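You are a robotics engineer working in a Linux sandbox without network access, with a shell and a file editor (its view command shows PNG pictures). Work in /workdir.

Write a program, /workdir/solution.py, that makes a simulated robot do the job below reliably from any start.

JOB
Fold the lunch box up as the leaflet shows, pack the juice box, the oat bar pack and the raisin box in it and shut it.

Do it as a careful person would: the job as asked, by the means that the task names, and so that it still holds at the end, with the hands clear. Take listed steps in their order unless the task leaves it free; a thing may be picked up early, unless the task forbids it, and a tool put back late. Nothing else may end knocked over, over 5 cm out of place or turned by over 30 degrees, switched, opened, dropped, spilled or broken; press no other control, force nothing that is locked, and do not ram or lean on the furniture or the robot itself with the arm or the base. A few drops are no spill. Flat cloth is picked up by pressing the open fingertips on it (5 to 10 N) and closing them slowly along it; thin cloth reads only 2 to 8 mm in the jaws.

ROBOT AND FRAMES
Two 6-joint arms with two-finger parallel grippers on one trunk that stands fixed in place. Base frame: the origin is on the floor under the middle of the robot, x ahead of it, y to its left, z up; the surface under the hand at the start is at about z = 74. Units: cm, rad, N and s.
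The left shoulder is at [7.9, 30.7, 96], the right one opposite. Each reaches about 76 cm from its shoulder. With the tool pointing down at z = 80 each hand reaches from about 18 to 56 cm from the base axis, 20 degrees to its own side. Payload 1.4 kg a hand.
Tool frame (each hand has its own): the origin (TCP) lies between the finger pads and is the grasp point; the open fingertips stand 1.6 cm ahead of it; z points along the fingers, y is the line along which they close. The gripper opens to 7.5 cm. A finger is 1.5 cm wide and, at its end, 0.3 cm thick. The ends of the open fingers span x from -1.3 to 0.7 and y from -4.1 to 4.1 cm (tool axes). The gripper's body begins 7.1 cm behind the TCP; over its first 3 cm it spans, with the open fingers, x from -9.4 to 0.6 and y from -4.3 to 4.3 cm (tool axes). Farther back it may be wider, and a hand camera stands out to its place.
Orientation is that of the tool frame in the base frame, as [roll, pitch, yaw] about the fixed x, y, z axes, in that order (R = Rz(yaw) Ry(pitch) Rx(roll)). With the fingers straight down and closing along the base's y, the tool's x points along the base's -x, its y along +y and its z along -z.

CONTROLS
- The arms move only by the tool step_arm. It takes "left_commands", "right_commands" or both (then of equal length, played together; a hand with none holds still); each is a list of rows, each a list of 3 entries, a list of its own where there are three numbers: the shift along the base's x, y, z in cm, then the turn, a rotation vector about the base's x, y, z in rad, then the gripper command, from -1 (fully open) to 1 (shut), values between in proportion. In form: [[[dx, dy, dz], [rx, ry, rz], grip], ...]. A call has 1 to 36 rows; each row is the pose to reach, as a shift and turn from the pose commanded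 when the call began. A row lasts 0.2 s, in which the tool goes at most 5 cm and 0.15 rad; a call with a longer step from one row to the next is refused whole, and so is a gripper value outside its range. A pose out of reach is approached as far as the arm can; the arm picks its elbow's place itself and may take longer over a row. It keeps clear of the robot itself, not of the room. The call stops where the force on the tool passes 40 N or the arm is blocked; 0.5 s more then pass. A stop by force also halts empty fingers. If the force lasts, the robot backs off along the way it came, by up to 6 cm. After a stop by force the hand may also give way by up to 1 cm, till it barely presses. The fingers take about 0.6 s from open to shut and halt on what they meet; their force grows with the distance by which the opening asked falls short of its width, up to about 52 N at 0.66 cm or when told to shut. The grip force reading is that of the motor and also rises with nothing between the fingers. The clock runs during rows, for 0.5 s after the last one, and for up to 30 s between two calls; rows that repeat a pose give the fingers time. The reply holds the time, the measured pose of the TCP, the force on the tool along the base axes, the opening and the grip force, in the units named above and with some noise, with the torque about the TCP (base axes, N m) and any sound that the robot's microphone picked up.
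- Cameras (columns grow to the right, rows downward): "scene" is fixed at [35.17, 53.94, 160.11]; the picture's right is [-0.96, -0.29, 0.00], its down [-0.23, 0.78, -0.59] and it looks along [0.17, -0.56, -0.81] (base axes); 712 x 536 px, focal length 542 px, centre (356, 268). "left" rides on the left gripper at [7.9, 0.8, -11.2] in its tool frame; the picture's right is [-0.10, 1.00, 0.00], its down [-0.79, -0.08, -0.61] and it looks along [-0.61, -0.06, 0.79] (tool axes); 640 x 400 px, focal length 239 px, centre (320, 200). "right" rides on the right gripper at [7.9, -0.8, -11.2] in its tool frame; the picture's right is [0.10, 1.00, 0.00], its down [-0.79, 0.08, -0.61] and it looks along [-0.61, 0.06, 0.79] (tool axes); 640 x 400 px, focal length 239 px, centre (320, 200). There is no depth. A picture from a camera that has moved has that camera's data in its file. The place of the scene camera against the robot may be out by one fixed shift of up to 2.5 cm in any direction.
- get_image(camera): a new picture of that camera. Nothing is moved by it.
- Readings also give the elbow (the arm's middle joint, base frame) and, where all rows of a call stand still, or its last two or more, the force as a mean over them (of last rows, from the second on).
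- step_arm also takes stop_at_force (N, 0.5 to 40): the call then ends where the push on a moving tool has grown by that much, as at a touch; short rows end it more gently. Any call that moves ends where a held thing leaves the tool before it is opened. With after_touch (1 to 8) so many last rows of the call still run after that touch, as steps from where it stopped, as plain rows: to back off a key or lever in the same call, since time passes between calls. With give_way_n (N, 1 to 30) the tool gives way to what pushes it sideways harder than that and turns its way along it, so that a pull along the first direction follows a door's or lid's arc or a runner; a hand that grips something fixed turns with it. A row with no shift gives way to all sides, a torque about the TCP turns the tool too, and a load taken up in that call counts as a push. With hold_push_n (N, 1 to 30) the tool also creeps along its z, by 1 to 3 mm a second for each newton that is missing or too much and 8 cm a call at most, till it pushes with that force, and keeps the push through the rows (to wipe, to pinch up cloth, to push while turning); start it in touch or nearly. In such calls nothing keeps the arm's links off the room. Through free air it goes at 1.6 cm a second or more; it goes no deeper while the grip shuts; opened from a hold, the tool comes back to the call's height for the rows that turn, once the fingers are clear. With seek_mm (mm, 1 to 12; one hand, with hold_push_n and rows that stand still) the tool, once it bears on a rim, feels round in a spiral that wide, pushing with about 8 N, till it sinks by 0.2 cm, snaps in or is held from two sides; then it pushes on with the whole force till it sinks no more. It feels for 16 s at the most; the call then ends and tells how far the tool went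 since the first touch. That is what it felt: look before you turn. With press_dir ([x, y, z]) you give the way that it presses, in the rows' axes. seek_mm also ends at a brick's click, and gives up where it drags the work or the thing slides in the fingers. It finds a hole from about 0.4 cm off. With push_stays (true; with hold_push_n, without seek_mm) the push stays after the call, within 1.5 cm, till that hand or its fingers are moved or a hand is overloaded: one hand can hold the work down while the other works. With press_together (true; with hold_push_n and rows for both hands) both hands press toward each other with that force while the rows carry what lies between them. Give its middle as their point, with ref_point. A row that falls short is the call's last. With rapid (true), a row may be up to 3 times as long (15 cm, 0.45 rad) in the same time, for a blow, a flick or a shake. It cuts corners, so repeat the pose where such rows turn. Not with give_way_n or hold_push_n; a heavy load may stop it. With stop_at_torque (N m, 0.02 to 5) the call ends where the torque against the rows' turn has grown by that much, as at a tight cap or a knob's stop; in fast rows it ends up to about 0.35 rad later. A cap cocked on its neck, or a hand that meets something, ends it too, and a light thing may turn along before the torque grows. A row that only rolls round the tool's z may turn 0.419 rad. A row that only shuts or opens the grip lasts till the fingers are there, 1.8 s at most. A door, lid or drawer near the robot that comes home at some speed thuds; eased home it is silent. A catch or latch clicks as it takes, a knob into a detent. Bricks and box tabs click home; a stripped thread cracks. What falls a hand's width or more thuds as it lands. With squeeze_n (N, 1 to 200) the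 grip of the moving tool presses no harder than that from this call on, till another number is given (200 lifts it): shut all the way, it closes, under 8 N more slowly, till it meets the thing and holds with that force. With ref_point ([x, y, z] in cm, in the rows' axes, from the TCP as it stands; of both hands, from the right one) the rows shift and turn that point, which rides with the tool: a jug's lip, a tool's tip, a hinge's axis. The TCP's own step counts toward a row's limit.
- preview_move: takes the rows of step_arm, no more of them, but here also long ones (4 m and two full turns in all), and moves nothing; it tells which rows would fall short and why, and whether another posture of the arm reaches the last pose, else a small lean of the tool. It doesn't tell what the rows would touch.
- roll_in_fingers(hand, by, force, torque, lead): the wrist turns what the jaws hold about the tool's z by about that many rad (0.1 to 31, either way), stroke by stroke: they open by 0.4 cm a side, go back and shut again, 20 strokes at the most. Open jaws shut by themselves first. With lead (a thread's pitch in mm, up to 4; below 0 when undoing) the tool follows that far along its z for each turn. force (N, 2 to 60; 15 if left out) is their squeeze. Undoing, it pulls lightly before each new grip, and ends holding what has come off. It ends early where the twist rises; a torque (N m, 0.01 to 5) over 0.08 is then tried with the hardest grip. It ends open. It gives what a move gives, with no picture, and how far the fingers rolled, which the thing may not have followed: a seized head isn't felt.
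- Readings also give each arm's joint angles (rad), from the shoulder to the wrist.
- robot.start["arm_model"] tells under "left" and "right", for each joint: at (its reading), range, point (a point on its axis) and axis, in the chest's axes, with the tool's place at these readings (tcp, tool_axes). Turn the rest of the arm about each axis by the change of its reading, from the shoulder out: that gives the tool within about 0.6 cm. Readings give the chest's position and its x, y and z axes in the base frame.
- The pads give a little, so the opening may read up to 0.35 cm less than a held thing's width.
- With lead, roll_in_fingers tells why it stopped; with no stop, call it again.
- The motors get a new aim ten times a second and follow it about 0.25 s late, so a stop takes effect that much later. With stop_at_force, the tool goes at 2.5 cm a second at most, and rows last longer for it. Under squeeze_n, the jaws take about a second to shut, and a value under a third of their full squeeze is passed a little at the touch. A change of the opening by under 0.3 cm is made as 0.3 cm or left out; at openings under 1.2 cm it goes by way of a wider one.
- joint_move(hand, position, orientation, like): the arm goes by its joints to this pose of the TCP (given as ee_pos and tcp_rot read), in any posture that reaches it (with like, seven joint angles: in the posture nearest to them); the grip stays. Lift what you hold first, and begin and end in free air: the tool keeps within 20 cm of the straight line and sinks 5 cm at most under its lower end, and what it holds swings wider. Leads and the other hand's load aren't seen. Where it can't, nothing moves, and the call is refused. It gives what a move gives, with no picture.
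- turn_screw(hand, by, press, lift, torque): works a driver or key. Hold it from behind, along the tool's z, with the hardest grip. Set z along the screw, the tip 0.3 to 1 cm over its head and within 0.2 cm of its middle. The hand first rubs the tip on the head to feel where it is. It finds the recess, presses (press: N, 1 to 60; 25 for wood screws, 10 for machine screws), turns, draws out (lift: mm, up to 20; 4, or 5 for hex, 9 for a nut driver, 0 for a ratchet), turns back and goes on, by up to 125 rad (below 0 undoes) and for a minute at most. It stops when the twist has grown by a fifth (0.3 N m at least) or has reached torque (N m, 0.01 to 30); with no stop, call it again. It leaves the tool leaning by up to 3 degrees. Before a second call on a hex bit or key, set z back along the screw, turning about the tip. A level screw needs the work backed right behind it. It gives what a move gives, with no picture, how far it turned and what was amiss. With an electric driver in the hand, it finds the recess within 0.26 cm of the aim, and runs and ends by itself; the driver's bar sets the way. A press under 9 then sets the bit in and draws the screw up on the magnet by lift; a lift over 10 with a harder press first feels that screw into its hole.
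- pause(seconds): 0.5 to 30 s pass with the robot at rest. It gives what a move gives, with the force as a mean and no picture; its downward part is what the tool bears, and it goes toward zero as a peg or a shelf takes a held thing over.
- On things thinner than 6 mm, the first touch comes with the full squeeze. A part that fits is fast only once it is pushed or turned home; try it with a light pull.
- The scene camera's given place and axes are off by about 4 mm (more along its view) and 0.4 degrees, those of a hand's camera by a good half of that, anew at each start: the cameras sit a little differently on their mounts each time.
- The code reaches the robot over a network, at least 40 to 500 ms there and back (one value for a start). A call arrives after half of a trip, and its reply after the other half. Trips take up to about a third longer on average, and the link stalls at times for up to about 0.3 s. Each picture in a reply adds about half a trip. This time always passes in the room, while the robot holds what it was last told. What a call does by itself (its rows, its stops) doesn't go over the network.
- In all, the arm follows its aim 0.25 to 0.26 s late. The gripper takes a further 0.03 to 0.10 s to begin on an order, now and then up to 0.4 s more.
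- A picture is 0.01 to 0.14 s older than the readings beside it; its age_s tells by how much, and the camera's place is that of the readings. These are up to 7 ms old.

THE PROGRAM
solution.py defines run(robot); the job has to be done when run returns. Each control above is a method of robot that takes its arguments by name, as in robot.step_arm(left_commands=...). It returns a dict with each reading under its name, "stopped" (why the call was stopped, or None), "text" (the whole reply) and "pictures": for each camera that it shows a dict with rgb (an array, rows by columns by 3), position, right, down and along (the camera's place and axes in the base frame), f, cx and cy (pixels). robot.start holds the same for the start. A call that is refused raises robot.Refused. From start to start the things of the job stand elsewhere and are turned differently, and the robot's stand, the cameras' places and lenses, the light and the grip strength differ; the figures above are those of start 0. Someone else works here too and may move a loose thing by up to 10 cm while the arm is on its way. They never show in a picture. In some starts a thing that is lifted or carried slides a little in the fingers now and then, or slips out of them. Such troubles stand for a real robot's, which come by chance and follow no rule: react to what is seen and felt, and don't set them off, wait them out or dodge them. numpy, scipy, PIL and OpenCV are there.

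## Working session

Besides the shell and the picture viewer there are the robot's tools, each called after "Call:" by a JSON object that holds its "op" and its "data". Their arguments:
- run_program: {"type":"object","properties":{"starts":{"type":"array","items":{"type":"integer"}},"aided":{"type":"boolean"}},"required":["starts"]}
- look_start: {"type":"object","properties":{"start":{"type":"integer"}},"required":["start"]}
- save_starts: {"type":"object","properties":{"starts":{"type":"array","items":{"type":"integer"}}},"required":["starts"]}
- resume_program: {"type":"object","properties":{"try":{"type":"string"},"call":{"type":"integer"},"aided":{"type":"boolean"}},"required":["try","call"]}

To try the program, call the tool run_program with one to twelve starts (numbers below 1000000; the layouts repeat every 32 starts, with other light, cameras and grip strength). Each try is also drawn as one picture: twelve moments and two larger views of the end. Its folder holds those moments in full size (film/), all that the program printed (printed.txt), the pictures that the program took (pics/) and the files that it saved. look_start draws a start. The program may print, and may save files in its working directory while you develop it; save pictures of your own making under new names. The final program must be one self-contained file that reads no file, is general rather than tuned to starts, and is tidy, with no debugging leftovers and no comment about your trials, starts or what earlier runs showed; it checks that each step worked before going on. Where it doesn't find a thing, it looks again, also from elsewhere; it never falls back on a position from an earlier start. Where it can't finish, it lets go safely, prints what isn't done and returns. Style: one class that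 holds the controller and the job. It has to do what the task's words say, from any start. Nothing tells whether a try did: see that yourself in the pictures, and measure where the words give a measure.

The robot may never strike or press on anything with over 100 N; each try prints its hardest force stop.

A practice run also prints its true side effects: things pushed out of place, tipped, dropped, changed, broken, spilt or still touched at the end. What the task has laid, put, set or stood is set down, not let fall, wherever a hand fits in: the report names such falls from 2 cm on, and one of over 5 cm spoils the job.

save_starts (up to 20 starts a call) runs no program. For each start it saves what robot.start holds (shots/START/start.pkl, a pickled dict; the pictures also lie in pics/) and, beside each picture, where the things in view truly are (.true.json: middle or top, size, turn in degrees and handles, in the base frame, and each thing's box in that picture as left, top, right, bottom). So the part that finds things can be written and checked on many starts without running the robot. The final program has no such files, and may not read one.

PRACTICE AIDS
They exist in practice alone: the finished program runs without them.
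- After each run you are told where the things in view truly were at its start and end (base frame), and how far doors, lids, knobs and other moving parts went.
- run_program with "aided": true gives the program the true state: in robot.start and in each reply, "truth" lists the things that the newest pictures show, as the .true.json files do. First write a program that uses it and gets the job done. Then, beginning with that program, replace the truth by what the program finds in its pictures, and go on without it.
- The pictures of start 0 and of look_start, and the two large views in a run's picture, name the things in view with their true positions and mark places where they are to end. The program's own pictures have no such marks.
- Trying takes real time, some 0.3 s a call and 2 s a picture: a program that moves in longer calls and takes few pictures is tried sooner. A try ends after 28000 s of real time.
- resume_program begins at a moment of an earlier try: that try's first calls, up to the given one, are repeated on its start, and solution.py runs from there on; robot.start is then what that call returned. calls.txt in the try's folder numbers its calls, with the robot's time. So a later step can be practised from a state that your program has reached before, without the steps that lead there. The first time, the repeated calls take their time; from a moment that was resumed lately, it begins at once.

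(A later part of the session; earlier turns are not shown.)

```bash
cd /workdir; cat src/b_vis.py src/c_core.py
```

```text
# ---------------------------------------------------------------- pictures

# A picture with its camera's place, axes (right, down, along), focal length and centre.
View = namedtuple("View", "rgb eye axes focal centre")
TABLE_WARMTH, TABLE_GREENNESS = -0.2, 0.05


def project(view, points):
    local = (points - view.eye) @ view.axes
    return local[..., :2] / np.maximum(local[..., 2:], 1.0) * view.focal + view.centre


def read_at(image, pixels):
    pixels = pixels.astype(np.float32)
    return cv2.remap(image, pixels[..., 0], pixels[..., 1], cv2.INTER_LINEAR)


def blur(image, sigma):
    return cv2.GaussianBlur(image.astype(np.float32), (0, 0), sigma)


def grow(mask, size):
    return cv2.dilate(mask.astype(np.uint8), np.ones((size, size))) > 0


def tints(rgb, sigma):
    """Warmth (red against blue), greenness and lightness, all as logarithms."""
    red, green, blue = np.log(blur(rgb, sigma) + 10).transpose(2, 0, 1)
    return red - blue, green - (red + blue) / 2, (red + green + blue) / 3


def white_balance(rgb):
    """The gains that give the table, the bluest large thing in a picture, a standard colour."""
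    warmth, greenness, light = tints(rgb, 3)
    lit = light > np.log(60)
    table = lit & (warmth < np.percentile(warmth[lit], 3) + 0.08)
    warm, green = TABLE_WARMTH - np.median(warmth[table]), TABLE_GREENNESS - np.median(greenness[table])
    return np.exp([warm / 2, green, -warm / 2]).astype(np.float32)


def search_box(view, angles, xs, ys, yaws):
    """The pose, out of a grid, at which the most free edges have card inside and table outside; and that share."""
    warmth = tints(view.rgb, 1.5)[0]
    card = np.clip((warmth - 0.25) / 0.15, 0, 1) - np.clip((0.02 - warmth) / 0.1, 0, 1)
    free = np.flatnonzero(SAMPLES[:, 1] == 0)[::3]
    points, inward = folded_samples(angles)[0][free], (panel_frames(angles)[0][SAMPLE_PANEL[free]][:, :, :2] @ SAMPLES[free, 6:8, None])[..., 0]
    places = np.array([(x, y, TABLE) for x in xs for y in ys])
    scores = []
    for yaw in yaws:
        inside, outside = (read_at(card, project(view, places[:, None] + (points + d * inward) @ turn(2, np.radians(yaw)).T)) for d in (1.5, -1.5))
        scores.append((inside - outside + np.minimum(inside, 0)).mean(1) / 2)
    k, i = np.unravel_index(np.argmax(scores), np.shape(scores))
    return np.append(places[i, :2], yaws[k]), scores[k][i]


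def edge_maps(rgb):
    """Edge direction (as a doubled angle), edge strength, how far to trust it, and where the grippers are not."""
    warmth, _, light = tints(rgb, 0.7)
    tensor = 0
    for channel in (light, 0.6 * warmth):
        gx, gy = cv2.Scharr(channel, -1, 1, 0) / 32, cv2.Scharr(channel, -1, 0, 1) / 32
        tensor = tensor + np.dstack([gx * gx - gy * gy, 2 * gx * gy])
    tensor = blur(tensor, 1.0)
    energy = np.linalg.norm(tensor, axis=2) + 1e-12
    gripper = (light < np.log(85)) & (np.abs(blur(warmth, 1.5) - 0.05) < 0.16)
    clear = ~grow(~grow(~gripper, 5), 9)
    trust = energy / (energy + 0.025**2) * clear * grow(blur(warmth, 1.0) > 0.27, 7)
    return tensor / energy[..., None], np.sqrt(energy), trust.astype(np.float32), clear.astype(np.float32)


Fit = namedtuple("Fit", "change information matched expected")


def fit_box(view, angles, cov, hands):
    """Fit the folded outline to a picture taken from `view` (box frame); the spheres `hands` hide parts of it.

    The unknowns, with the prior `cov`, are the camera's turn and shift and the change of each crease.
    Returns them with their information matrix, and each panel's matched and expected edge points.
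    """
    direction, strength, trust, clear = edge_maps(view.rgb)
    rng, prior = np.random.default_rng(0), np.linalg.inv(cov)

    def edges(x):
        moved = view._replace(eye=view.eye + x[3:6], axes=matrix_of(x[:3]) @ view.axes)
        points, along = folded_samples(angles + x[6:])
        pixels = project(moved, points)
        return pixels, project(moved, points + 0.3 * along) - pixels, points

    def linearise(x):
        pixels, along, points = edges(x)
        length = np.linalg.norm(along, axis=1)
        keep = in_sight(angles + x[6:], points, view.eye + x[3:6]) & ~behind(hands, points, view.eye) & (length > 0.25)
        keep &= ((pixels > 2) & (pixels < np.array(trust.shape[::-1]) - 3)).all(1)
        normal = (along[keep] / length[keep, None])[:, ::-1] * [1, -1]
        slope = jacobian(lambda y: (edges(y)[0][keep] * normal).sum(1), x, 1e-3)
        doubled = np.c_[normal[:, 0] ** 2 - normal[:, 1] ** 2, 2 * normal[:, 0] * normal[:, 1]]
        return pixels[keep], normal, doubled[:, None], slope, keep

    x, spread = np.zeros(len(cov)), cov
    for sigma in (7, 5, 4, 3, 2):  # coarse: sample the unknowns on ever sharper edge maps
        pixels, normal, doubled, slope, keep = linearise(x)
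        if len(pixels) < 20:
            return None
        across = pixels[:, None] + np.arange(-60, 61)[:, None] * normal[:, None]
        profile = (read_at(blur(direction * trust[..., None], sigma) * sigma / 2, across) * doubled).sum(2)
        mean = np.zeros(len(x))
        for _ in range(3):
            tries = mean + rng.standard_normal((1500, len(x))) @ np.linalg.cholesky(spread).T
            score = profile[np.arange(len(pixels)), np.clip(np.rint(tries @ slope.T).astype(int) + 60, 0, 120)].sum(1)
            best = tries[np.argsort(((x + tries) @ prior * (x + tries)).sum(1) - score)[:100]]
            mean, spread = best[:30].mean(0), 0.8 * np.cov(best.T) + 0.25 * spread
        x = x + mean
    offsets = np.arange(-8, 8.1, 0.5)
    for reach in (5, 4, 3, 2.5, 2, 2):  # fine: robust least squares on the nearest edges
        pixels, normal, doubled, slope, keep = linearise(x)
        if len(pixels) < 20:
            return None
        across = pixels[:, None] + offsets[:, None] * normal[:, None]
        edge, aligned = read_at(strength, across), np.clip((read_at(direction, across) * doubled).sum(2), 0, 1)
        peak = (edge >= np.roll(edge, 1, 1)) & (edge > np.roll(edge, -1, 1)) & (np.abs(offsets) < 8)
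        score = read_at(trust, across) * aligned**3 * peak * np.exp(-0.5 * (offsets / reach) ** 2)
        rows, k = np.arange(len(pixels)), score.argmax(1)
        before, at, after = edge[rows, k - 1], edge[rows, k], edge[rows, k + 1]
        miss = offsets[k] + 0.25 * np.clip((before - after) / np.minimum(before - 2 * at + after, -1e-9), -1, 1)
        step = np.zeros(len(x))
        for _ in range(4):
            weight = score[rows, k] / (1 + (2.5 * (miss - slope @ step) / reach) ** 2) / 2.5**2
            information = slope.T @ (slope * weight[:, None])
            step = np.linalg.solve(information + prior, slope.T @ (weight * miss) - prior @ x)
        x = x + step
    matched = (score[rows, k] > 0.3) & (np.abs(miss - slope @ step) < 1.6)
    expected = matched | ((read_at(clear, pixels[None])[0] > 0.5) & (SAMPLES[keep, 1] == 0))
    fit_box.debug = (edges(x)[0][keep], matched, expected)
    return Fit(x, information, *(np.bincount(SAMPLE_PANEL[keep], m, len(PANELS)) for m in (matched, expected)))


# ---------------------------------------------------------------- the filter's state

SPREADS = []


def add_state(*spreads):
    SPREADS.extend(spreads)
    return np.arange(len(SPREADS) - len(spreads), len(SPREADS))


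BOX = add_state(2.0, 2.0, 4.0)  # x, y and the turn in degrees
CREASES = add_state(*[0.3] * len(PANELS))  # degrees
OFFSETS = {h: add_state(*np.radians([0.5, 0.7, 0.7, 3.5, 1.5, 2.5])) for h in HANDS}  # true joints less their readings
SHIFT = {h: add_state(0.4, 0.3, 0.6) for h in HANDS}
LOCAL = {h: add_state(0.007, 0.007, 0.007, 0.15, 0.15, 0.15) for h in HANDS}  # what holds only near one posture
MOUNT = {h: add_state(0.004, 0.004, 0.004, 0.2, 0.2, 0.2) for h in HANDS}  # a camera's turn and shift
MOUNT["scene"] = add_state(0.006, 0.006, 0.006, 1.2, 1.2, 1.2)
SPREADS = np.array(SPREADS)


class Failed(Exception):
    """A step could not be done."""


class LunchBoxJob:
    carrying = False

    def __init__(self, robot):
        self.robot = robot
        self.reading = robot.start
        self.state, self.cov = np.zeros(len(SPREADS)), np.diag(SPREADS**2)
        self.aim, self.sent, self.joints, self.lag, self.camera_in_tool, self.pictured_at = {}, {}, {}, {}, {}, {}
        self.gains = {camera: white_balance(picture["rgb"]) for camera, picture in robot.start["pictures"].items()}
        for hand in HANDS:
            self.take_over(hand, OPEN)
            place, axes = self.sent[hand]
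            view = self.view_of(robot.start["pictures"][hand])
            self.camera_in_tool[hand] = (view.eye - place) @ axes, axes.T @ view.axes
            self.pictured_at[hand] = self.joints[hand]

    # ------------------------------------------------------------ moving

    def true_pose(self, hand, joints, state):
        place, axes = forward(hand, joints + state[OFFSETS[hand]])
        return place + self.hand_shift(hand, state), matrix_of(state[LOCAL[hand][:3]]) @ axes

    @staticmethod
    def hand_shift(hand, state):
        """A wrist offset barely moves the TCP with the arm straight ahead, hence the term in x."""
        return state[SHIFT[hand]] + state[LOCAL[hand][3:]] + (27 * state[OFFSETS[hand][3]], 0, -0.45)

    def joints_for(self, hand, aim):
        place = tcp_of(aim) - self.hand_shift(hand, self.state)
        joints, spare = inverse(hand, place, matrix_of(-self.state[LOCAL[hand][:3]]) @ aim.axes)
        return joints - self.state[OFFSETS[hand]], spare

    def can_reach(self, hand, aim):
        joints, spare = self.joints_for(hand, aim)
        in_range = (joints > JOINT_LOW + 0.04).all() and (joints < JOINT_HIGH - 0.04).all()
        return spare > 1.0 and in_range and clear_of_trunk(hand, *forward(hand, joints))

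    def read_pose(self, hand):
        return np.array(self.reading[hand + "_ee_pos"]), Rotation.from_euler("xyz", self.reading[hand + "_tcp_rot"]).as_matrix()

    def where(self, hand, offset=0.0):
        """Where the tip truly is, and the tool's axes."""
        place, axes = self.true_pose(hand, inverse(hand, *self.read_pose(hand))[0], self.state)
        return fingertip(place, axes, offset), axes

    def take_over(self, hand, opening):
        """Go on from where the hand has come to rest."""
        self.sent[hand] = self.read_pose(hand)
        self.joints[hand], self.lag[hand] = inverse(hand, *self.sent[hand])[0], np.zeros(6)
        self.aim[hand] = Aim(*self.where(hand), opening)

    def between(self, hand, start, end, count):
        """Aims on the straight line to `end`; the tool turns as the joints would turn it."""
        a, b = (inverse(hand, tcp_of(aim), aim.axes)[0] for aim in (start, end))
        aims = []
        for part in np.arange(1, count) / count:
            mixed = Aim(*(p + (q - p) * part for p, q in zip(start, end)))
            aims.append(mixed._replace(axes=forward(hand, a + (b - a) * part)[1]))
        return aims + [end]

    def rows_needed(self, hand, start, end, speed):
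        axes = [start.axes] + [aim.axes for aim in self.between(hand, start, end, 4)]
        swing = 4 * max(np.linalg.norm(rotvec_of(b @ a.T)) for a, b in zip(axes, axes[1:]))
        needs = np.linalg.norm(tcp_of(end) - tcp_of(start)) / speed, swing / 0.12, abs(end.opening - start.opening) / 2.5, np.linalg.norm(end.push - start.push) / (3 * min(speed, 2))
        return max(1, int(np.ceil(max(needs))))

    def command_for(self, hand, aim):
        """The pose to send: past the aim by the joints' friction, and by their give under the wanted push."""
        joints = self.joints_for(hand, aim)[0]
        self.lag[hand] = np.clip(self.lag[hand] + joints - self.joints[hand], -FRICTION_LAG, FRICTION_LAG)
        self.joints[hand] = joints
        if aim.push.any():
            slope = jacobian(lambda q: fingertip(*forward(hand, q), aim.offset), joints)
            give = aim.push @ slope / STIFFNESS
            joints = joints + give * min(1, MOST_GIVE / np.linalg.norm(slope @ give))
        return forward(hand, np.clip(joints + self.lag[hand], JOINT_LOW, JOINT_HIGH))

    def move(self, paths, speed=3.5, rest=0, **options):
        """Take each hand through its list of aims, the hands in step, at `speed` cm a row."""
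        aims = {hand: [self.aim[hand]] for hand in paths}
        for k in range(max(map(len, paths.values()))):
            ends = {hand: path[min(k, len(path) - 1)] for hand, path in paths.items()}
            count = max(self.rows_needed(hand, aims[hand][-1], end, speed) for hand, end in ends.items())
            for hand, end in ends.items():
                aims[hand] += self.between(hand, aims[hand][-1], end, count)
        rows = [dict(zip(aims, row)) for row in zip(*aims.values())][1:]
        rows = [{hand: (*self.command_for(hand, aim), aim) for hand, aim in row.items()} for row in rows + rows[-1:] * rest]
        while rows:
            rows = self.short_steps(rows)
            rows = rows[self.send(rows[:36], options) :]

    def short_steps(self, rows):
        """The rows of poses, with more put in wherever a step is longer than the robot allows."""
        result, last = [], self.sent
        for row in rows:
            steps = {h: (row[h][0] - last[h][0], rotvec_of(row[h][1] @ last[h][1].T)) for h in row}
            count = int(max(max(np.linalg.norm(shift) / 4.9, np.linalg.norm(spin) / 0.148) for shift, spin in steps.values())) + 1
            for part in np.arange(1, count + 1) / count:
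                result.append({h: (last[h][0] + part * shift, matrix_of(part * spin) @ last[h][1], row[h][2]) for h, (shift, spin) in steps.items()})
            last = row
        return result

    def send(self, rows, options):
        """Play the rows and tell how many were done. Card that springs from between the fingers is no reason to stop."""
        calls = {}
        for hand in rows[0]:
            origin, origin_axes = self.sent[hand]
            calls[hand + "_commands"] = [
                [(place - origin).tolist(), rotvec_of(axes @ origin_axes.T).tolist(), float(1 - 2 * aim.opening / OPEN)]
                for place, axes, aim in (row[hand] for row in rows)
            ]
        self.reading = self.robot.step_arm(**calls, **options)
        trouble = self.reading["stopped"] or next((key for key in self.reading if "out of reach" in key), "")
        row = re.search(r"row (\d+)", trouble)
        done = min(len(rows), int(row.group(1))) if row else len(rows)
        for hand, (place, axes, aim) in rows[done - 1].items():
            self.sent[hand], self.aim[hand] = (place, axes), aim
            if trouble:
                self.take_over(hand, aim.opening)
        if trouble and (self.carrying or "left the tool" not in trouble):
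            raise Failed(trouble)
        return done

    def wait(self, seconds):
        for part in np.diff(np.r_[np.arange(0, seconds, 30), seconds]):
            self.reading = self.robot.pause(seconds=float(max(part, 0.5)))

    def route(self, hand, end, height):
        """The aims that take a hand up to `height` above the table, across and down to `end`."""
        start = self.aim[hand]._replace(push=NO_PUSH)
        over = [aim._replace(tip=np.append(aim.tip[:2], max(aim.tip[2], TABLE + height)), push=NO_PUSH) for aim in (start, end)]
        return [start, *over, end]

    # ------------------------------------------------------------ the box's frame

    @property
    def angles(self):
        return self.state[CREASES]

    def at(self, u, v, w=0.0):
        x, y, yaw = self.state[BOX]
        return turn(2, np.radians(yaw)) @ (u, v, w) + (x, y, TABLE)

    def in_box_frame(self, point):
        return (point - self.at(0, 0)) @ turn(2, np.radians(self.state[BOX[2]]))

    def balls(self, hand, aim):
        balls = spheres(hand, aim)
        return np.c_[self.in_box_frame(balls[:, :3]), balls[:, 3]]

    def pose(self, hand, spot, facing, towards=0.0, lean=0.0, opening=0.0, push=NO_PUSH):
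        """An aim given in the box's frame."""
        yaw = self.state[BOX[2]]
        return self.within_reach(hand, Aim(self.at(*spot), tool_axes(facing + yaw, towards + yaw, lean), opening, turn(2, np.radians(yaw)) @ push))

    def within_reach(self, hand, aim):
        """The aim, with the fingers leaning as far as the arm needs to get there: outward, or off the trunk."""
        for lean, towards in product(range(0, 70, 2), (bearing(aim.tip - shoulder(hand)), 180)):
            leant = aim._replace(axes=leaning(towards, lean) @ aim.axes)
            if self.can_reach(hand, leant):
                return leant
        raise Failed(f"the {hand} hand cannot reach {aim.tip.round(1)}")

    def travel(self, hand, end, height=9, **options):
        """Bring a hand to `end` by the way that keeps clearest of the other arm and the card."""
        other, routes = self.balls(OTHER[hand], self.aim[OTHER[hand]]), []
        for rise, aside in product((0, -4, 4, 9), (0, 8)):
            start, up, over, _ = self.route(hand, end, height + rise)
            routes.append([start, up, over._replace(tip=over.tip + (0, aside * SIGN[hand], 0)), end])

        def room(route):
            aims = [aim for a, b in zip(route[1:], route[2:]) for aim in self.between(hand, a, b, 8)]
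            if not all(self.can_reach(hand, aim) for aim in aims):
                return -np.inf
            balls = np.vstack([self.balls(hand, aim) for aim in aims])
            return min(gap_between(balls, other), gap_to_card(balls, self.angles) + 2.5, 3.5)

        self.move({hand: max(routes, key=room)}, **options)

    # ------------------------------------------------------------ looking

    @staticmethod
    def view_of(picture):
        axes = np.array([picture["right"], picture["down"], picture["along"]], float).T
        u, _, vt = np.linalg.svd(axes)
        return View(picture["rgb"], np.array(picture["position"], float), u @ vt, picture["f"], np.array([picture["cx"], picture["cy"]]) - 0.5)

    def picture(self, camera):
        """A new picture, with its camera where the readings put it."""
        view = self.view_of(self.robot.get_image(camera=camera)["pictures"][camera])
        view = view._replace(rgb=view.rgb * self.gains[camera])
        if camera in HANDS:
            joints = self.joints_behind(camera, view)
            kept = np.exp(-np.linalg.norm(joints - self.pictured_at[camera]) / 0.7)
            self.pictured_at[camera], local = joints, LOCAL[camera]
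            self.state[local] *= kept
            self.cov[local] *= kept
            self.cov[:, local] *= kept
            self.cov[local, local] += (1 - kept**2) * SPREADS[local] ** 2
        return view

    def joints_behind(self, hand, view):
        eye, axes = self.camera_in_tool[hand]
        tool = view.axes @ axes.T
        return inverse(hand, view.eye - tool @ eye, tool)[0]

    def corrected(self, camera, view, state):
        """The view with its camera where it truly is."""
        mount = state[MOUNT[camera]]
        if camera == "scene":
            return view._replace(eye=view.eye + mount[3:], axes=matrix_of(mount[:3]) @ view.axes)
        eye, axes = self.camera_in_tool[camera]
        place, tool = self.true_pose(camera, self.joints_behind(camera, view), state)
        return view._replace(eye=place + tool @ (eye + mount[3:]), axes=tool @ matrix_of(mount[:3]) @ axes)

    def seen_from_box(self, camera, view, state):
        view, box = self.corrected(camera, view, state), turn(2, np.radians(state[BOX[2]]))
        return view._replace(eye=(view.eye - (*state[BOX[:2]], TABLE)) @ box, axes=box.T @ view.axes)

    def absorb(self, slope, change, information):
        """Update the filter from the fitted `change` of quantities that depend on the state by `slope`."""
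        cov = slope @ self.cov @ slope.T
        gain = self.cov @ slope.T @ np.linalg.inv(cov)
        self.state += gain @ change
        self.cov -= gain @ (cov - np.linalg.inv(np.linalg.inv(cov) + information)) @ gain.T
        self.cov = (self.cov + self.cov.T) / 2

    def expect(self, index, value, spread):
        """Forget what is known of some entries of the state in favour of a guess."""
        self.state[index] = value
        self.cov[index], self.cov[:, index] = 0, 0
        self.cov[index, index] = np.square(spread)

    def loosen(self, shift, spin):
        """The box may have slid by about `shift` cm and `spin` degrees."""
        self.cov[BOX, BOX] += np.square([shift, shift, spin])

    def fit_view(self, camera, view):
        """The fit of the box to a picture, how its unknowns depend on the state, and how well it matches (0 to 1)."""
        seen = self.seen_from_box(camera, view, self.state)

        def unknowns(state):
            other = self.seen_from_box(camera, view, state)
            return np.r_[rotvec_of(other.axes @ seen.axes.T), other.eye, state[CREASES]]

        slope = jacobian(unknowns, self.state)
        cov = slope @ self.cov @ slope.T
        fit = fit_box(seen, self.angles, cov, np.vstack([self.balls(hand, self.aim[hand])[:-10] for hand in HANDS]))
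        if fit is None or fit.change @ np.linalg.solve(cov, fit.change) > 45:
            return None, None, 0.0
        return fit, slope, fit.matched.sum() / max(fit.expected.sum(), 50)

    def measure(self, camera, view):
        """Update the filter from a picture. If the box isn't where it was, search round there for it."""
        fit, slope, match = self.fit_view(camera, view)
        if match < 0.75:
            state, cov = self.state.copy(), self.cov.copy()
            grid = [state[i] + np.arange(-span, span + 1, step) for i, span, step in zip(BOX, (14, 14, 44), (2, 2, 4))]
            self.expect(BOX, search_box(self.corrected(camera, view, state), self.angles, *grid)[0], (1.5, 1.5, 3.5))
            anew = self.fit_view(camera, view)
            if anew[2] > max(match + 0.1, 0.65):
                fit, slope, match = anew
            else:
                self.state, self.cov = state, cov
        if match < 0.6:
            return None
        self.absorb(slope, fit.change, fit.information)
        return fit

    def look(self, camera):
        return self.measure(camera, self.picture(camera))

    def find_fingertips(self, hand, views):
        """Calibrate a hand camera's mount on the tips of the open fingers, dark in all of `views`."""
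        brightest = np.max([view.rgb.mean(2) for view in views], 0)
        eye, axes = self.camera_in_tool[hand]

        def tips(state):
            mount = state[MOUNT[hand]]
            view = views[0]._replace(eye=eye + mount[3:], axes=matrix_of(mount[:3]) @ axes)
            return project(view, np.array([[0.53, -3.97, 1.6], [0.53, 3.97, 1.6]])).ravel()

        found = []
        for column, row in np.rint(tips(self.state)).astype(int).reshape(2, 2):
            window = brightest[row - 16 : row + 24, column - 16 : column + 17]
            dark = window < (np.percentile(window, 5) + np.median(window)) / 2
            top = np.argmax(dark.sum(1) >= 2)
            found += [column - 16 + np.nonzero(dark[top : top + 4])[1].mean(), row - 16 + top]
        miss, slope = found - tips(self.state), jacobian(tips, self.state)
        if np.abs(miss).max() < 15:
            cov = slope @ self.cov @ slope.T
            self.absorb(slope, cov @ np.linalg.solve(cov + 0.5 * np.eye(4), miss), 2 * np.eye(4))
```

```bash
cd /workdir; cat src/d_job.py src/e_fold.py src/z_dev.py; cat dev/f4.py
```

```text
    # ------------------------------------------------------------ getting ready

    def calibrate(self):
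        """Look at the flat blank from several postures of each arm."""
        middle = self.at(0, 4)
        for hand in HANDS:
            self.move({hand: [self.parked(hand)]})
        for hand in HANDS:
            views = []
            for shift, height, facing in ((0, 17, 0), (4, 11, 65), (-4, 12, -65), (-8, 8, 0)):
                spot = middle + (0, -4 * SIGN[hand] * 0 + shift, height)
                spot = spot + heading(bearing(shoulder(hand) - spot)) * max(0, np.linalg.norm((spot - shoulder(hand))[:2]) - 50)
                outward = bearing(spot - shoulder(hand))
                self.move({hand: [self.within_reach(hand, Aim(spot, tool_axes(outward + facing, outward, 12), OPEN))]}, rest=3)
                views.append(self.picture(hand))
                self.measure(hand, views[-1])
            self.find_fingertips(hand, views)
            self.move({hand: [self.parked(hand)]})

    @staticmethod
    def parked(hand):
        return Aim(np.array([26.0, 36.0 * SIGN[hand], TABLE + 20]), tool_axes(0), OPEN)

    # ------------------------------------------------------------ holding and sliding the card

    def press(self, aims, force, height=9):
        """Put each hand's shut fingers on its aim and press down."""
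        self.move({hand: self.route(hand, raised(aim, 1.5), height) for hand, aim in aims.items()})
        self.move({hand: [aim] for hand, aim in aims.items()}, speed=1)
        self.move({hand: [aim._replace(push=-force * UP)] for hand, aim in aims.items()}, speed=2)

    def room_for(self, hand, aim, other, folds):
        """How far a hand stays from the spheres `other`, the table, and the card at each of the angles `folds`."""
        balls = self.balls(hand, aim)
        over_table = (balls[:, 2] - balls[:, 3])[np.linalg.norm(balls[:, :3] - self.in_box_frame(aim.tip), axis=1) > 3].min()
        return min(gap_between(balls, other), 2 * min(gap_to_card(balls, angles) for angles in folds) + 1, over_table + 2)

    def best_hold(self, hand, spots, work, folds):
        """The aim on one of `spots` that keeps clearest of the other hand at the aims `work`, and its room."""
        other, aims = np.vstack([self.balls(OTHER[hand], aim) for aim in work]), []
        for spot, facing, towards, lean in product(spots, (-90, -60, -30, 0, 30, 60), (-30, 0, 30, 60), (12, 24, 34, 44)):
            tip = self.at(*spot, 0.2)
            outward = bearing(tip - shoulder(hand))
            aims.append(Aim(tip, tool_axes(outward - SIGN[hand] * facing, outward - SIGN[hand] * towards, lean)))
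        rooms = [(aim, self.room_for(hand, aim, other, folds)) for aim in aims if self.can_reach(hand, aim)]
        return max(rooms, key=lambda pair: min(pair[1], 4) - pair[0].axes[2, 2], default=(None, 0))

    def hold_down(self, hand, best, room, force):
        """Press the card to the table for the other hand's work."""
        print('   pin', best and (self.in_box_frame(best.tip), round(room, 2), round(bearing(-best.axes[:, 0])), round(bearing(best.axes[:, 2])), round(np.degrees(np.arccos(-best.axes[2, 2])))))
        if room < 1.8:
            raise Failed("there is no room to hold the card down")
        self.park(OTHER[hand])
        self.press({hand: best}, force)
        self.st(hand)

    def release(self, hand):
        self.park(OTHER[hand])
        self.let_go([hand])
        self.park(hand)

    def park(self, *hands):
        self.move({hand: self.route(hand, self.parked(hand), 12) for hand in hands})

    def let_go(self, hands, height=9):
        aims = {hand: self.aim[hand]._replace(push=NO_PUSH) for hand in hands}
        self.move({hand: [aim, raised(aim, TABLE + height - aim.tip[2])] for hand, aim in aims.items()}, speed=2)

    def sliding_track(self, hand, tips):
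        """Aims for a fingertip along `tips`, as far as the hand can follow them."""
        tracks = []
        for facing in (0, -45, -90):
            tracks.append([])
            for tip in tips:
                aims = (Aim(tip, tool_axes(facing * SIGN[hand], bearing(tip - shoulder(hand)), lean)) for lean in (15, 10, 5, 0, 20, 25, 30, 35))
                aim = next((aim for aim in aims if self.can_reach(hand, aim)), None)
                if aim is None or tip[0] < self.edge + 2.5 or np.linalg.norm((tip - shoulder(hand))[:2]) < 24:
                    break
                tracks[-1].append(aim)
        return max(tracks, key=len)

    def slide(self, shift, spin):
        """With a fingertip on each of two far-apart panels, shift and turn the blank as far as the hands can."""
        middle, parts, tracks = self.at(0, MIDDLE), np.linspace(0, 1, 13), {hand: [] for hand in HANDS}
        for panel, axes in zip(PANELS, panel_frames(self.angles)[0]):
            spot = self.at(*panel.outline.mean(0), 0.2)
            tips = [middle + part * shift + turn(2, np.radians(part * spin)) @ (spot - middle) for part in parts]
            for hand in HANDS if np.ptp(panel.outline, axis=0).min() > 3 and axes[2, 2] > 0.99 else ():
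                tracks[hand].append([(aim, spheres(hand, aim)) for aim in self.sliding_track(hand, tips)])

        def merit(pair):
            fits = [np.linalg.norm(a.tip - b.tip) > 22 and a.tip[1] > b.tip[1] + 8 and gap_between(p, q) > 2.5 for (a, p), (b, q) in zip(*pair)]
            steps = (fits + [False]).index(False)
            return steps, steps and np.linalg.norm(pair[0][0][0].tip - pair[1][0][0].tip)

        pair = max(((a, b) for a in tracks["left"] for b in tracks["right"]), key=merit)
        steps = merit(pair)[0]
        if steps < 2:
            return False
        paths = {hand: [aim for aim, _ in track[:steps]] for hand, track in zip(HANDS, pair)}
        self.press({hand: path[0] for hand, path in paths.items()}, SLIDE_PRESS)
        before = np.array([self.where(hand)[0] for hand in HANDS])
        self.drag(paths)
        after = np.array([self.where(hand)[0] for hand in HANDS])
        self.let_go(HANDS, 12)
        turned = wrap(bearing(after[0] - after[1]) - bearing(before[0] - before[1]))
        self.state[BOX[:2]] = (after.mean(0) + turn(2, np.radians(turned)) @ (self.at(0, 0) - before.mean(0)))[:2]
        self.state[BOX[2]] = wrap(self.state[BOX[2]] + turned)
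        self.loosen(1.5, 3 + 0.1 * abs(turned))
        return True

    def drag(self, paths):
        """Draw pressing fingertips along their paths, and pull harder where they trail at the end."""
        pulls = {}
        for hand, path in paths.items():
            ways = np.diff([aim.tip for aim in path], axis=0)
            pulls[hand] = [aim._replace(push=SLIDE_PRESS * (0.45 * way / (np.linalg.norm(way) + 0.03) - UP)) for aim, way in zip(path[1:], ways)]
        self.move(pulls, speed=1.5, rest=1)

    # ------------------------------------------------------------ folding

    @staticmethod
    def swing(panel, along, radius, angle, drop=0.0):
        """The spot (box frame) `angle` degrees round a hinge that lies on the table."""
        _, hinge, outward, _ = PANELS[panel]
        c, s = np.cos(np.radians(angle)), np.sin(np.radians(angle))
        return (*(hinge + along * np.abs(outward[::-1]) + radius * c * outward), radius * s - drop)

    def edge_aim(self, hand, panel, along, facing, radius, angle=0, inward=0.0, down=0.0):
        """An aim for the open hand's outer finger, with its pad on a panel's edge."""
        outward = np.append(PANELS[panel].outward, 0)
        push = -inward * (np.cos(np.radians(angle)) * outward + np.sin(np.radians(angle)) * UP) - down * UP
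        box, opening = turn(2, np.radians(self.state[BOX[2]])), OPEN - max(0, angle - 38) / 6
        axes = leaning(bearing(-outward), UNDERCUT) @ tool_axes(facing, facing, max(0, angle - 38))
        offset = np.sign(axes[:, 1] @ outward) * opening / 2 * ACROSS
        return self.within_reach(hand, Aim(self.at(*self.swing(panel, along, radius, angle, 0.1)), box @ axes, opening, box @ push, offset))

    def stroke(self, hand, aim, length, force, arc, speed):
        """Press the pad on a panel's edge and raise it along `arc`; tell whether the edge stayed on the pad."""
        self.move({hand: [raised(aim(length + 1), 1)]})
        self.move({hand: [aim(length + 1, 0, 0, 1.5), aim(length - 0.3, 0, 0, 1.5), aim(length - 0.3, 0, force, 1.5)]}, speed=0.6)
        self.move({hand: [aim(length - 0.3, *step) for step in [(0, force, 0)] + arc]}, speed=speed)
        slip = np.linalg.norm((self.where(hand, self.aim[hand].offset)[0] - self.aim[hand].tip)[:2])
        print('   stroke', force, round(slip,1)); self.st(hand); self.peek('', hand)
        self.move({hand: [aim(length - 0.3, arc[-1][0]), raised(aim(length + 1.5, 20), 1)]}, speed=1.5)
        return slip < 1.5

    def catch_edge(self, hand, panel, along, length, facing):
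        """Lift a flat panel by the friction of a finger pad on its edge; the gap that this leaves gives a second stroke its hold."""
        aim = partial(self.edge_aim, hand, panel, along, facing)
        self.travel(hand, raised(aim(length + 1), 5), rest=2)
        self.look(hand)
        for force in (7.5, 8.5, 7, 9.5, 8):
            self.stroke(hand, aim, length, force, [(angle, force, 0) for angle in (12, 24, 36)], 0.25)
            self.stroke(hand, aim, length, force, [(angle, force - max(0, angle - 30) / 8, -min(angle / 10, 2)) for angle in (12, 24, 36, 48, 60)], 0.4)
            self.move({hand: [raised(aim(length + 1), 6)]}, rest=2)
            self.expect(CREASES[panel], 25, 12)
            self.loosen(0.4, 1)
            if self.look(hand) and self.angles[panel] > 15:
                return
        raise Failed("a panel's edge could not be lifted")

    def carry_aim(self, hand, panel, along, posture, radius, angle, drop=0.0, force=0.0):
        """An aim for the shut fingers, with their side against a panel."""
        outward, a = np.append(PANELS[panel].outward, 0), np.radians(angle)
        spot = self.swing(panel, along, radius, angle, drop) + 0.35 * max(0, np.sin(a + np.pi / 4)) * outward
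        return self.pose(hand, spot, *posture, push=force * (np.cos(a) * UP - np.sin(a) * outward))

    def folded(self, panel, *angles):
        return [np.where(np.arange(len(PANELS)) == panel, angle, self.angles) for angle in angles]

    def fold_up(self, panel, length, catch_at, carry_at, spots, angle):
        """Raise a flat panel with the left hand while the right holds the card down at one of `spots`."""
        posture = -90, -90, 20
        work = [self.edge_aim("left", panel, catch_at, -90, length, a) for a in (0, 60)]
        work += [raised(work[0], 6)] + [self.carry_aim("left", panel, carry_at, posture, length - 1.7, a) for a in (30, 60, 100, angle)]
        self.hold_down("right", *self.best_hold("right", spots, work, self.folded(panel, 90, angle - 8)), 24)
        if self.angles[panel] < 8:
            self.catch_edge("left", panel, catch_at, length, -90)
        self.crease("left", panel, carry_at, length, angle, posture, 15)
        self.release("right")

    def crease(self, hand, panel, along, length, angle, posture, wait):
        """Carry a panel that stands off the table `angle` degrees round its hinge and let it spring back."""
        aim, start = partial(self.carry_aim, hand, panel, along, posture), self.angles[panel]

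        def carrying(angle):
            return aim(length - 0.7, angle, 1.1, 1.5) if angle < 80 else aim(length - 1.7, angle, 0, 2.2)

        outside = aim(length + 1, start, 1.3)
        self.move({hand: [raised(outside, 5)._replace(opening=self.aim[hand].opening), raised(outside, 5), outside]})
        arc = [carrying(a) for a in np.linspace(start, angle, int((angle - start) / 10))]
        self.move({hand: arc}, speed=0.7)
        self.wait(wait)
        self.st(hand); self.peek('held', hand)
        rest = 0.53 * angle
        back = [aim(length - 1.7, a) for a in np.linspace(angle, rest - 12, 5)]
        clear = aim(length + 1, rest - 25)
        self.move({hand: back + [clear, raised(clear, 5)]}, speed=1.5, rest=2)
        self.expect(CREASES[panel], rest, 8)
        self.loosen(0.3, 1)
        self.look(hand)

    def ear_aim(self, s, t, way, angle, opening=0.0):
        """An aim with the fingers astride the top of an ear that stands at `angle`; `way` says which way round."""
        turns, shifts = panel_frames(self.folded(EAR[s, t], angle)[0])
        axes = turn(2, np.radians(self.state[BOX[2]])) @ turns[EAR[s, t]]
        x, z = axes @ (0, way * t, 0), axes @ (-s, 0, 0)
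        spot = turns[EAR[s, t]] @ (s * 12.7, t * (10.6 + 0.4 * way), 0) + shifts[EAR[s, t]]
        return Aim(self.at(*spot), np.c_[x, np.cross(z, x), z], opening)

    def plan_ear(self, s, t):
        """The hand and the way round for twisting an ear that leave the most room to hold the card down."""
        plans = []
        for hand, way in product(HANDS, (-1, 1)):
            work = [self.ear_aim(s, t, way, angle, 2) for angle in (max(8, self.angles[EAR[s, t]]), 50, 100, 155)]
            if all(self.can_reach(hand, aim) for aim in work):
                spots = list(product((-5, 0, 5), (-10, -17) if hand == "left" else (10, 18)))
                plans.append((self.best_hold(OTHER[hand], spots, work + [raised(work[0], 5)], [self.angles]), hand, way))
        print('   plans', [(round(p[0][1], 1), *p[1:]) for p in plans])
        return max(plans, key=lambda plan: plan[0][1], default=((None, 0), None, None))

    def fold_ear(self, s, t):
        """Grip an ear and twist it so far round its hinge that it springs back to a right angle."""
        hold, hand, way = self.plan_ear(s, t)
        self.hold_down(OTHER[hand], *hold, 14)
        ear, aim = EAR[s, t], partial(self.ear_aim, s, t, way)
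        start = max(8, self.angles[ear])
        self.travel(hand, raised(aim(start, 4.5), 5), rest=2)
        self.look(hand)
        astride = aim(start, 4.5)._replace(tip=aim(self.angles[ear]).tip)
        self.move({hand: [raised(astride, 3), astride, aim(start)]}, speed=1.5, rest=2)
        self.st(hand); self.peek('gripped', hand)
        self.move({hand: [aim(angle) for angle in np.linspace(start, 155, 12)]}, speed=1, rest=10)
        self.st(hand); self.peek('held', hand)
        self.move({hand: [aim(angle) for angle in np.linspace(155, 90, 6)] + [aim(90, 2.5), raised(aim(90, 2.5), 6)]}, speed=1.5, rest=2)
        self.expect(CREASES[ear], 88, 6)
        self.cov[CREASES[SIDE[s]], CREASES[SIDE[s]]] += 2**2
        self.loosen(0.2, 1)
        self.look(hand)
        self.release(OTHER[hand])

    def wall_aim(self, v, w, opening=0.0, inward=0.0, up=0.0):
        """An aim for the right hand's leading finger behind the inner wall."""
        return self.pose("right", (-6, v, w), 0, 90, 45, opening, np.array([0, inward, up]))._replace(offset=opening / 2 * ACROSS)

    def roll_aim(self, front, roll, outer, force):
        """An aim for the right hand with one finger on the inner wall and the other at `outer` (v, w)."""
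        angles = np.zeros(len(PANELS))
        angles[[FRONT, RIM, INNER]] = front, roll / 4, 3 * roll / 4
        turns, shifts = panel_frames(angles)
        inner = turns[INNER] @ (-6, -17.6, -0.1) + shifts[INNER]
        span = inner[1:] - outer
        aim = self.pose("right", inner, 0, 90, np.degrees(np.arctan2(span[1], span[0])), np.linalg.norm(span), force * turns[INNER][:, 2])
        return aim._replace(offset=aim.opening / 2 * ACROSS)

    def insist(self, hand, aims, most):
        """Go through `aims`, pushing harder, with up to `most` N, wherever the tip trails."""
        extra = NO_PUSH
        for aim in aims:
            for _ in range(4):
                push = aim.push + extra
                push = push * min(1, most / np.linalg.norm(push))
                self.move({hand: [aim._replace(push=push)]}, speed=0.8)
                miss = aim.tip - self.where(hand, aim.offset)[0]
                extra = push - aim.push + 1.2 * miss
                if np.linalg.norm(miss) < 0.5 or np.linalg.norm(aim.push + extra) > most + 1:
                    break
            print('   push', self.aim[hand].push); self.st(hand); self.peek('', hand)

    def fold_front(self):
        """Raise the front wall, roll the inner wall over the ears and press its tabs home."""
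        work = [self.edge_aim("right", FRONT, 0, 0, 12.8), self.wall_aim(-11, 7.5, 6), self.roll_aim(85, 85, (-8.5, 3.5), 1), self.roll_aim(90, 160, (-7, 2.2), 1)]
        work += [raised(work[-1], 7), self.seat_aim(0), self.seat_aim(20)]
        self.hold_down("left", *self.best_hold("left", list(product((-2, 0, 2), (1.5, 3))), work, [self.angles]), 24)
        aim = partial(self.edge_aim, "right", FRONT, 0, 0)
        self.travel("right", raised(aim(13.8), 5), rest=2)
        self.look("right")
        self.stroke("right", aim, 12.8, 9.5, [(angle, 9.5, -min(angle / 6, 1.5)) for angle in (6, 12, 18, 22)], 0.3)
        self.stroke("right", aim, 12.6, 7, [(angle, 7 - max(0, angle - 20) / 6, -min(angle / 6, 1.5)) for angle in (6, 12, 20, 28, 36)], 0.5)
        self.move({"right": [raised(aim(14.5), 7)]}, speed=1.5, rest=2)
        self.expect(CREASES[[FRONT, RIM, INNER]], (3, 5, 22), (5, 2, 12))
        self.look("right")
        self.mark('caught')

    def seat_aim(self, tilt, height=1.0, force=0.0):
        aim = self.pose("right", (-6, -6.5, height), 0, 180, tilt, 0.7, -force * UP)
        palm = np.array([-8, 0, -8.0])
        return aim._replace(tip=aim.tip + aim.axes @ palm, offset=palm)

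    def roll_front(self):
        turns, shifts = panel_frames(self.angles)
        _, v, w = turns[INNER] @ (0, -19.52, 0) + shifts[INNER]
        outside, under = self.wall_aim(v - 1.5, max(0.1, w - 1.6)), self.wall_aim(v + 0.8, max(0.1, w - 1.6), 0, 0.7)
        self.move({"right": [raised(outside, 4), outside, under]}, speed=2)
        self.move({"right": [self.wall_aim(*args) for args in ((-15.5, 4.5, 0, 0.8, 1.2), (-13, 6.3, 3, 1.2, 1.2), (-10.5, 7.4, 6, 1.5, 0.7), (-6.5, 7.8, 6, 1.5, 0))]}, speed=0.8)
        self.st("right"); self.peek('up', "right")
        steps = ((78, 70, (-9.3, 4), 1), (82, 85, (-8.7, 3.5), 2), (85, 100, (-8.2, 3.3), 2), (87, 115, (-8, 3.2), 2), (88, 130, (-7.6, 2.8), 2), (89, 145, (-7.3, 2.5), 2), (90, 160, (-7, 2.2), 1))
        self.insist("right", [self.roll_aim(*args) for args in steps], 10)
        self.move({"right": [self.seat_aim(0)]}, speed=1, rest=2)
        self.st("right"); self.peek('pinch', "right")
        self.mark('pinched')


import pickle, os, time
np.set_printoptions(precision=1, suppress=True, linewidth=220)
TRUE_NAMES = {SIDE[-1]:'left side',SIDE[1]:'right side',EAR[-1,-1]:'left front ear',EAR[-1,1]:'left back ear',EAR[1,-1]:'right front ear',EAR[1,1]:'right back ear',FRONT:'front wall',RIM:'wall top',INNER:'inner wall',BACK:'back wall',LID:'lid',WING[-1]:'left lid wing',WING[1]:'right lid wing',FLAP:'lid flap'}
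SHORT = {SIDE[-1]:'S-',SIDE[1]:'S+',EAR[-1,-1]:'Ef-',EAR[-1,1]:'Eb-',EAR[1,-1]:'Ef+',EAR[1,1]:'Eb+',FRONT:'F',RIM:'R',INNER:'I',BACK:'B',LID:'L',WING[-1]:'W-',WING[1]:'W+',FLAP:'Fl'}
class Spy:
    def __init__(s, robot):
        s.robot=robot; s.start=robot.start; s.Refused=robot.Refused; s.n=0; s.T={}; s.fresh={}; s.note(robot.start); s.t=0
    def note(s, r):
        if r.get('truth'):
            s.fresh={t['name'].replace('lunch box ',''):t for t in r['truth']}; s.T.update(s.fresh)
        s.t=r.get('time',getattr(s,'t',0))
        extra={k:v for k,v in r.items() if not(k.startswith(('left_','right_','chest','left joints','right joints')) or k in('text','time','pictures','truth','arm_model')) and v}
        if extra: print('   !', s.n, str(extra).replace('hand out of reach, approached as far as the arm can','')[:200])
        return r
    def __getattr__(s, name):
        def call(**kw):
            s.n+=1; return s.note(getattr(s.robot,name)(**kw))
        return call
class Dev(LunchBoxJob):
    use_truth=False; quiet=False; shown={}
    def __init__(s, robot, resume=None):
        spy=Spy(robot); s.log=[]
        if resume:
            d=pickle.load(open(resume,'rb')); spy.n=d.pop('n'); spy.T=d.pop('T'); s.gains={c:np.float32([.96,1,1.04]) for c in('scene',*HANDS)}; s.__dict__.update(d); s.robot=spy; s.aim={h:Aim(*a[:4],*([a[4] if np.ndim(a[4]) else a[4]*ACROSS] if len(a)>4 else [])) for h,a in s.aim.items()}
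        else: super().__init__(spy)
    def mark(s, name):
        d={k:v for k,v in s.__dict__.items() if k not in('robot','log')}; d['n']=s.robot.n; d['T']=s.robot.T; d['aim']={h:tuple(a) for h,a in s.aim.items()}
        pickle.dump(d,open(f'ck_{name}.pkl','wb')); print('==',name,'call',s.robot.n,'t',s.robot.t)
    def true_angles(s): return {i:s.robot.fresh[n]['now'] for i,n in TRUE_NAMES.items() if n in s.robot.fresh}
    def measure(s, camera, view):
        ta=s.true_angles(); rec=dict(n=s.robot.n,camera=camera,view=view,state=s.state.copy(),cov=s.cov.copy(),truth=dict(s.robot.fresh),cit=s.camera_in_tool); s.log.append(rec)
        if s.use_truth:
            for i,a in ta.items(): s.expect(CREASES[i],a,.7)
        fit_box.debug=None; before=s.state[BOX].copy()
        f=super().measure(camera, view); rec['after']=s.state.copy(); rec['dbg']=fit_box.debug
        b=s.robot.fresh.get('lunch box')
        if not s.quiet or not f:
            dbg=fit_box.debug
            print(' look',s.robot.n,camera[0],'%d/%d'%(dbg[1].sum(),dbg[2].sum()) if dbg else '', 'box' if f else 'BAD',s.state[BOX].round(1),b and '(%s %s %s t%s)'%(*b['centre'][:2],b['yaw'],b['tilt']),
              ' '.join('%s%.0f'%(SHORT[i]+'=',s.angles[i])+('(%.0f)'%ta[i] if i in ta and abs(ta[i]-s.angles[i])>1.5 else '') for i in SHORT if abs(s.angles[i]-rec['state'][CREASES[i]])>1.5 or abs(ta.get(i,s.angles[i])-s.angles[i])>3))
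        return f
    def peek(s, tag='', camera='scene'):
        s.robot.get_image(camera=camera); b=s.robot.fresh.get('lunch box')
        print(' peek',s.robot.n,tag,b and '(%s %s %s t%s)'%(*b['centre'][:2],b['yaw'],b['tilt']),' '.join('%s=%.0f'%(SHORT[i],a) for i,a in s.true_angles().items() if abs(a-s.shown.get(i,0))>1.5)); s.shown=s.true_angles()
    def st(s, h, tag=''):
        tip,ax=s.where(h,s.aim[h].offset); print('  ',tag,h[0],'aim',s.in_box_frame(s.aim[h].tip),'err',tip-s.aim[h].tip,'F',s.reading[h+'_wrist_force'],'w',s.reading[h+'_gripper_width'])
    def save(s):
        for r in s.log: r['view']=r['view']._replace(rgb=cv2.imencode('.png',np.clip(r['view'].rgb,0,255).astype(np.uint8))[1]) if r['view'].rgb.ndim==3 else r['view']
        pickle.dump([dict(r,view=tuple(r['view'])) for r in s.log],open('log.pkl','wb'))
def run(robot):
    j=Dev(robot,'/workdir/runs/062_start22/ck_pinched.pkl'); j.use_truth=True; j.edge=19; h='right'
    try:
        j.expect(BOX,(38.9,5.1,-.5),(.2,.2,.5))
        def A(t,hh=1,F=0): return j.seat_aim(t,hh,F)._replace(opening=.8)
        for t in (8,14,18,22,26):
            j.move({h:[A(t,.8)]},speed=1,rest=1); j.st(h); j.peek(t,h)
        for F in (5,10,15,20,25):
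            j.move({h:[A(24,.8,F)]},speed=1,rest=1); j.st(h); j.peek(F,h)
        j.peek('','left'); j.peek()
        j.move({h:[A(24,.8)._replace(opening=2),A(24,9)._replace(opening=2)]},speed=1.5,rest=1); j.peek('',h)
    finally: j.save()
```

```bash
cd /workdir; ls runs/063_start22 runs/063_start22/pics | head -80; cat runs/063_start22/printed.txt | tail -40; cat mont
```

```text
runs/063_start22:
calls.txt
film
film.png
log.pkl
pics
printed.txt
solution.py

runs/063_start22/pics:
253_right.json
253_right.png
255_right.json
255_right.png
257_right.json
257_right.png
260_right.json
260_right.png
262_right.json
262_right.png
264_right.json
264_right.png
266_right.json
266_right.png
268_right.json
268_right.png
270_right.json
270_right.png
272_right.json
272_right.png
274_right.json
274_right.png
275_left.json
275_left.png
276_scene.json
276_scene.png
278_right.json
278_right.png
    r aim [ 3.  -6.5  7.6] err [0.1 0.1 0.6] F [-1.0, -0.7, 3.2] w 0.77
 peek 210 8 (39.4 5.2 0.0 t0) 
    r aim [ 3.7 -6.5  6.6] err [ 0.1 -0.   0.4] F [-1.9, -1.8, 1.3] w 0.76
 peek 212 14 (39.4 5.1 0.0 t0) 
    r aim [ 4.1 -6.5  5.9] err [0.1 0.  1.1] F [-2.9, -1.0, 4.6] w 0.76
 peek 214 18 (39.5 5.1 0.0 t1) 
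    r aim [ 4.4 -6.5  5.2] err [0.1 0.1 1.8] F [-3.1, -1.3, 6.5] w 0.76
 peek 216 22 (39.8 5.2 0.0 t0) 
    r aim [ 4.6 -6.6  4.7] err [0.2 0.3 2.3] F [-3.0, -0.6, 8.5] w 0.77
 peek 218 26 (39.9 5.2 0.0 t0) I=122
    r aim [ 4.6 -6.5  4.9] err [0.1 0.3 2.2] F [-1.9, -0.9, 11.1] w 0.76
 peek 220 5 (39.9 5.2 0.0 t0) R=58 I=120
    r aim [ 4.6 -6.5  4.9] err [0.1 0.3 2. ] F [0.4, -0.1, 15.2] w 0.79
 peek 222 10 (39.9 5.2 0.0 t0) R=73 I=106
    r aim [ 4.6 -6.5  4.9] err [0.1 0.3 2. ] F [-2.4, -1.6, 21.9] w 0.77
 peek 224 15 (39.9 5.2 0.0 t0) 
    r aim [ 4.6 -6.5  4.9] err [0.1 0.3 1.9] F [-5.2, -2.4, 28.0] w 0.77
 peek 226 20 (39.9 5.2 0.0 t0) 
    r aim [ 4.6 -6.5  4.9] err [-0.1  0.   1.3] F [-3.6, -3.3, 30.8] w 0.77
 peek 228 25 (39.9 5.2 0.0 t0) 
 peek 229  (39.9 5.2 0.0 t0) 
 peek 230  (39.9 5.2 0.0 t0) 
 peek 232  (39.1 5.1 4.0 t0) S+=86 Ef-=87 F=52 R=39 I=71
#!/usr/bin/env python3
# mont run cols scale items...   items: pic numbers like 15 or 15:x0,y0,x1,y1
import sys,glob,cv2,numpy as np
run=sys.argv[1]
run=sorted(glob.glob('/workdir/runs/*'),key=lambda p:int(p.split('/')[-1].split('_')[0]))[int(run)] if run.startswith('-') else glob.glob(f'/workdir/runs/{int(run):03d}_*')[0]
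cols=int(sys.argv[2]);sc=float(sys.argv[3]);ims=[]
items=sys.argv[4:] or [p.split('/')[-1][:-4] for p in sorted(glob.glob(run+'/pics/*.png')) if not p.split('/')[-1].startswith('000')]
for it in items:
    n,_,crop=it.partition(':')
    f=(glob.glob(f'{run}/pics/{int(n):03d}_*.png') if n.isdigit() else glob.glob(f'{run}/pics/{n}.png')+glob.glob(f'{run}/{n}*.png')+glob.glob(f'{run}/{n}*.jpg'))[0]
    im=cv2.imread(f)
    if crop: a,b,c,d=map(int,crop.split(','));im=im[b:d,a:c]
    im=cv2.resize(im,None,fx=sc,fy=sc,interpolation=cv2.INTER_CUBIC if sc>1 else cv2.INTER_AREA)
    cv2.putText(im,f.split('/')[-1][:-4],(4,16),0,.55,(0,255,255),1,cv2.LINE_AA);ims.append(im)
h=max(i.shape[0] for i in ims);w=max(i.shape[1] for i in ims)
W=np.zeros((h*((len(ims)+cols-1)//cols),w*cols,3),np.uint8)
for k,i in enumerate(ims): W[k//cols*h:k//cols*h+i.shape[0],k%cols*w:k%cols*w+i.shape[1]]=i
cv2.imwrite('/workdir/dev/v.png',W)
```

View /workdir/start0/pics/000_scene.png

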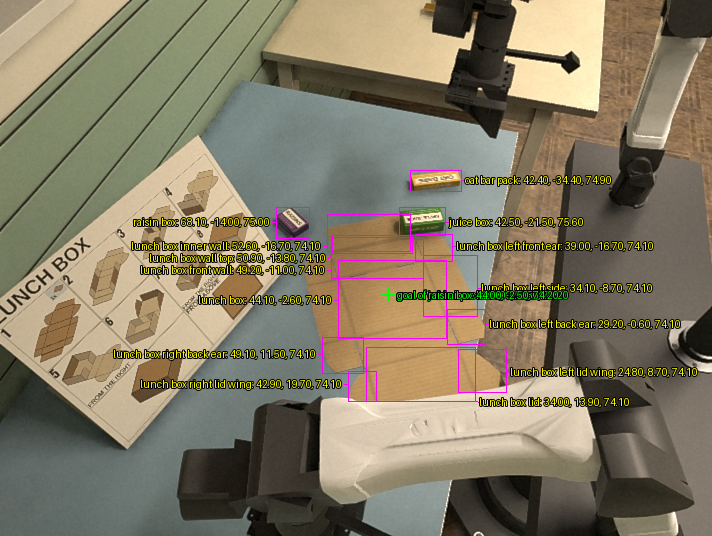

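```bash
cd /workdir; ./mont 63 2 1.2 253 274 275 276:150,100,630,440
```

```text
(no output)
```

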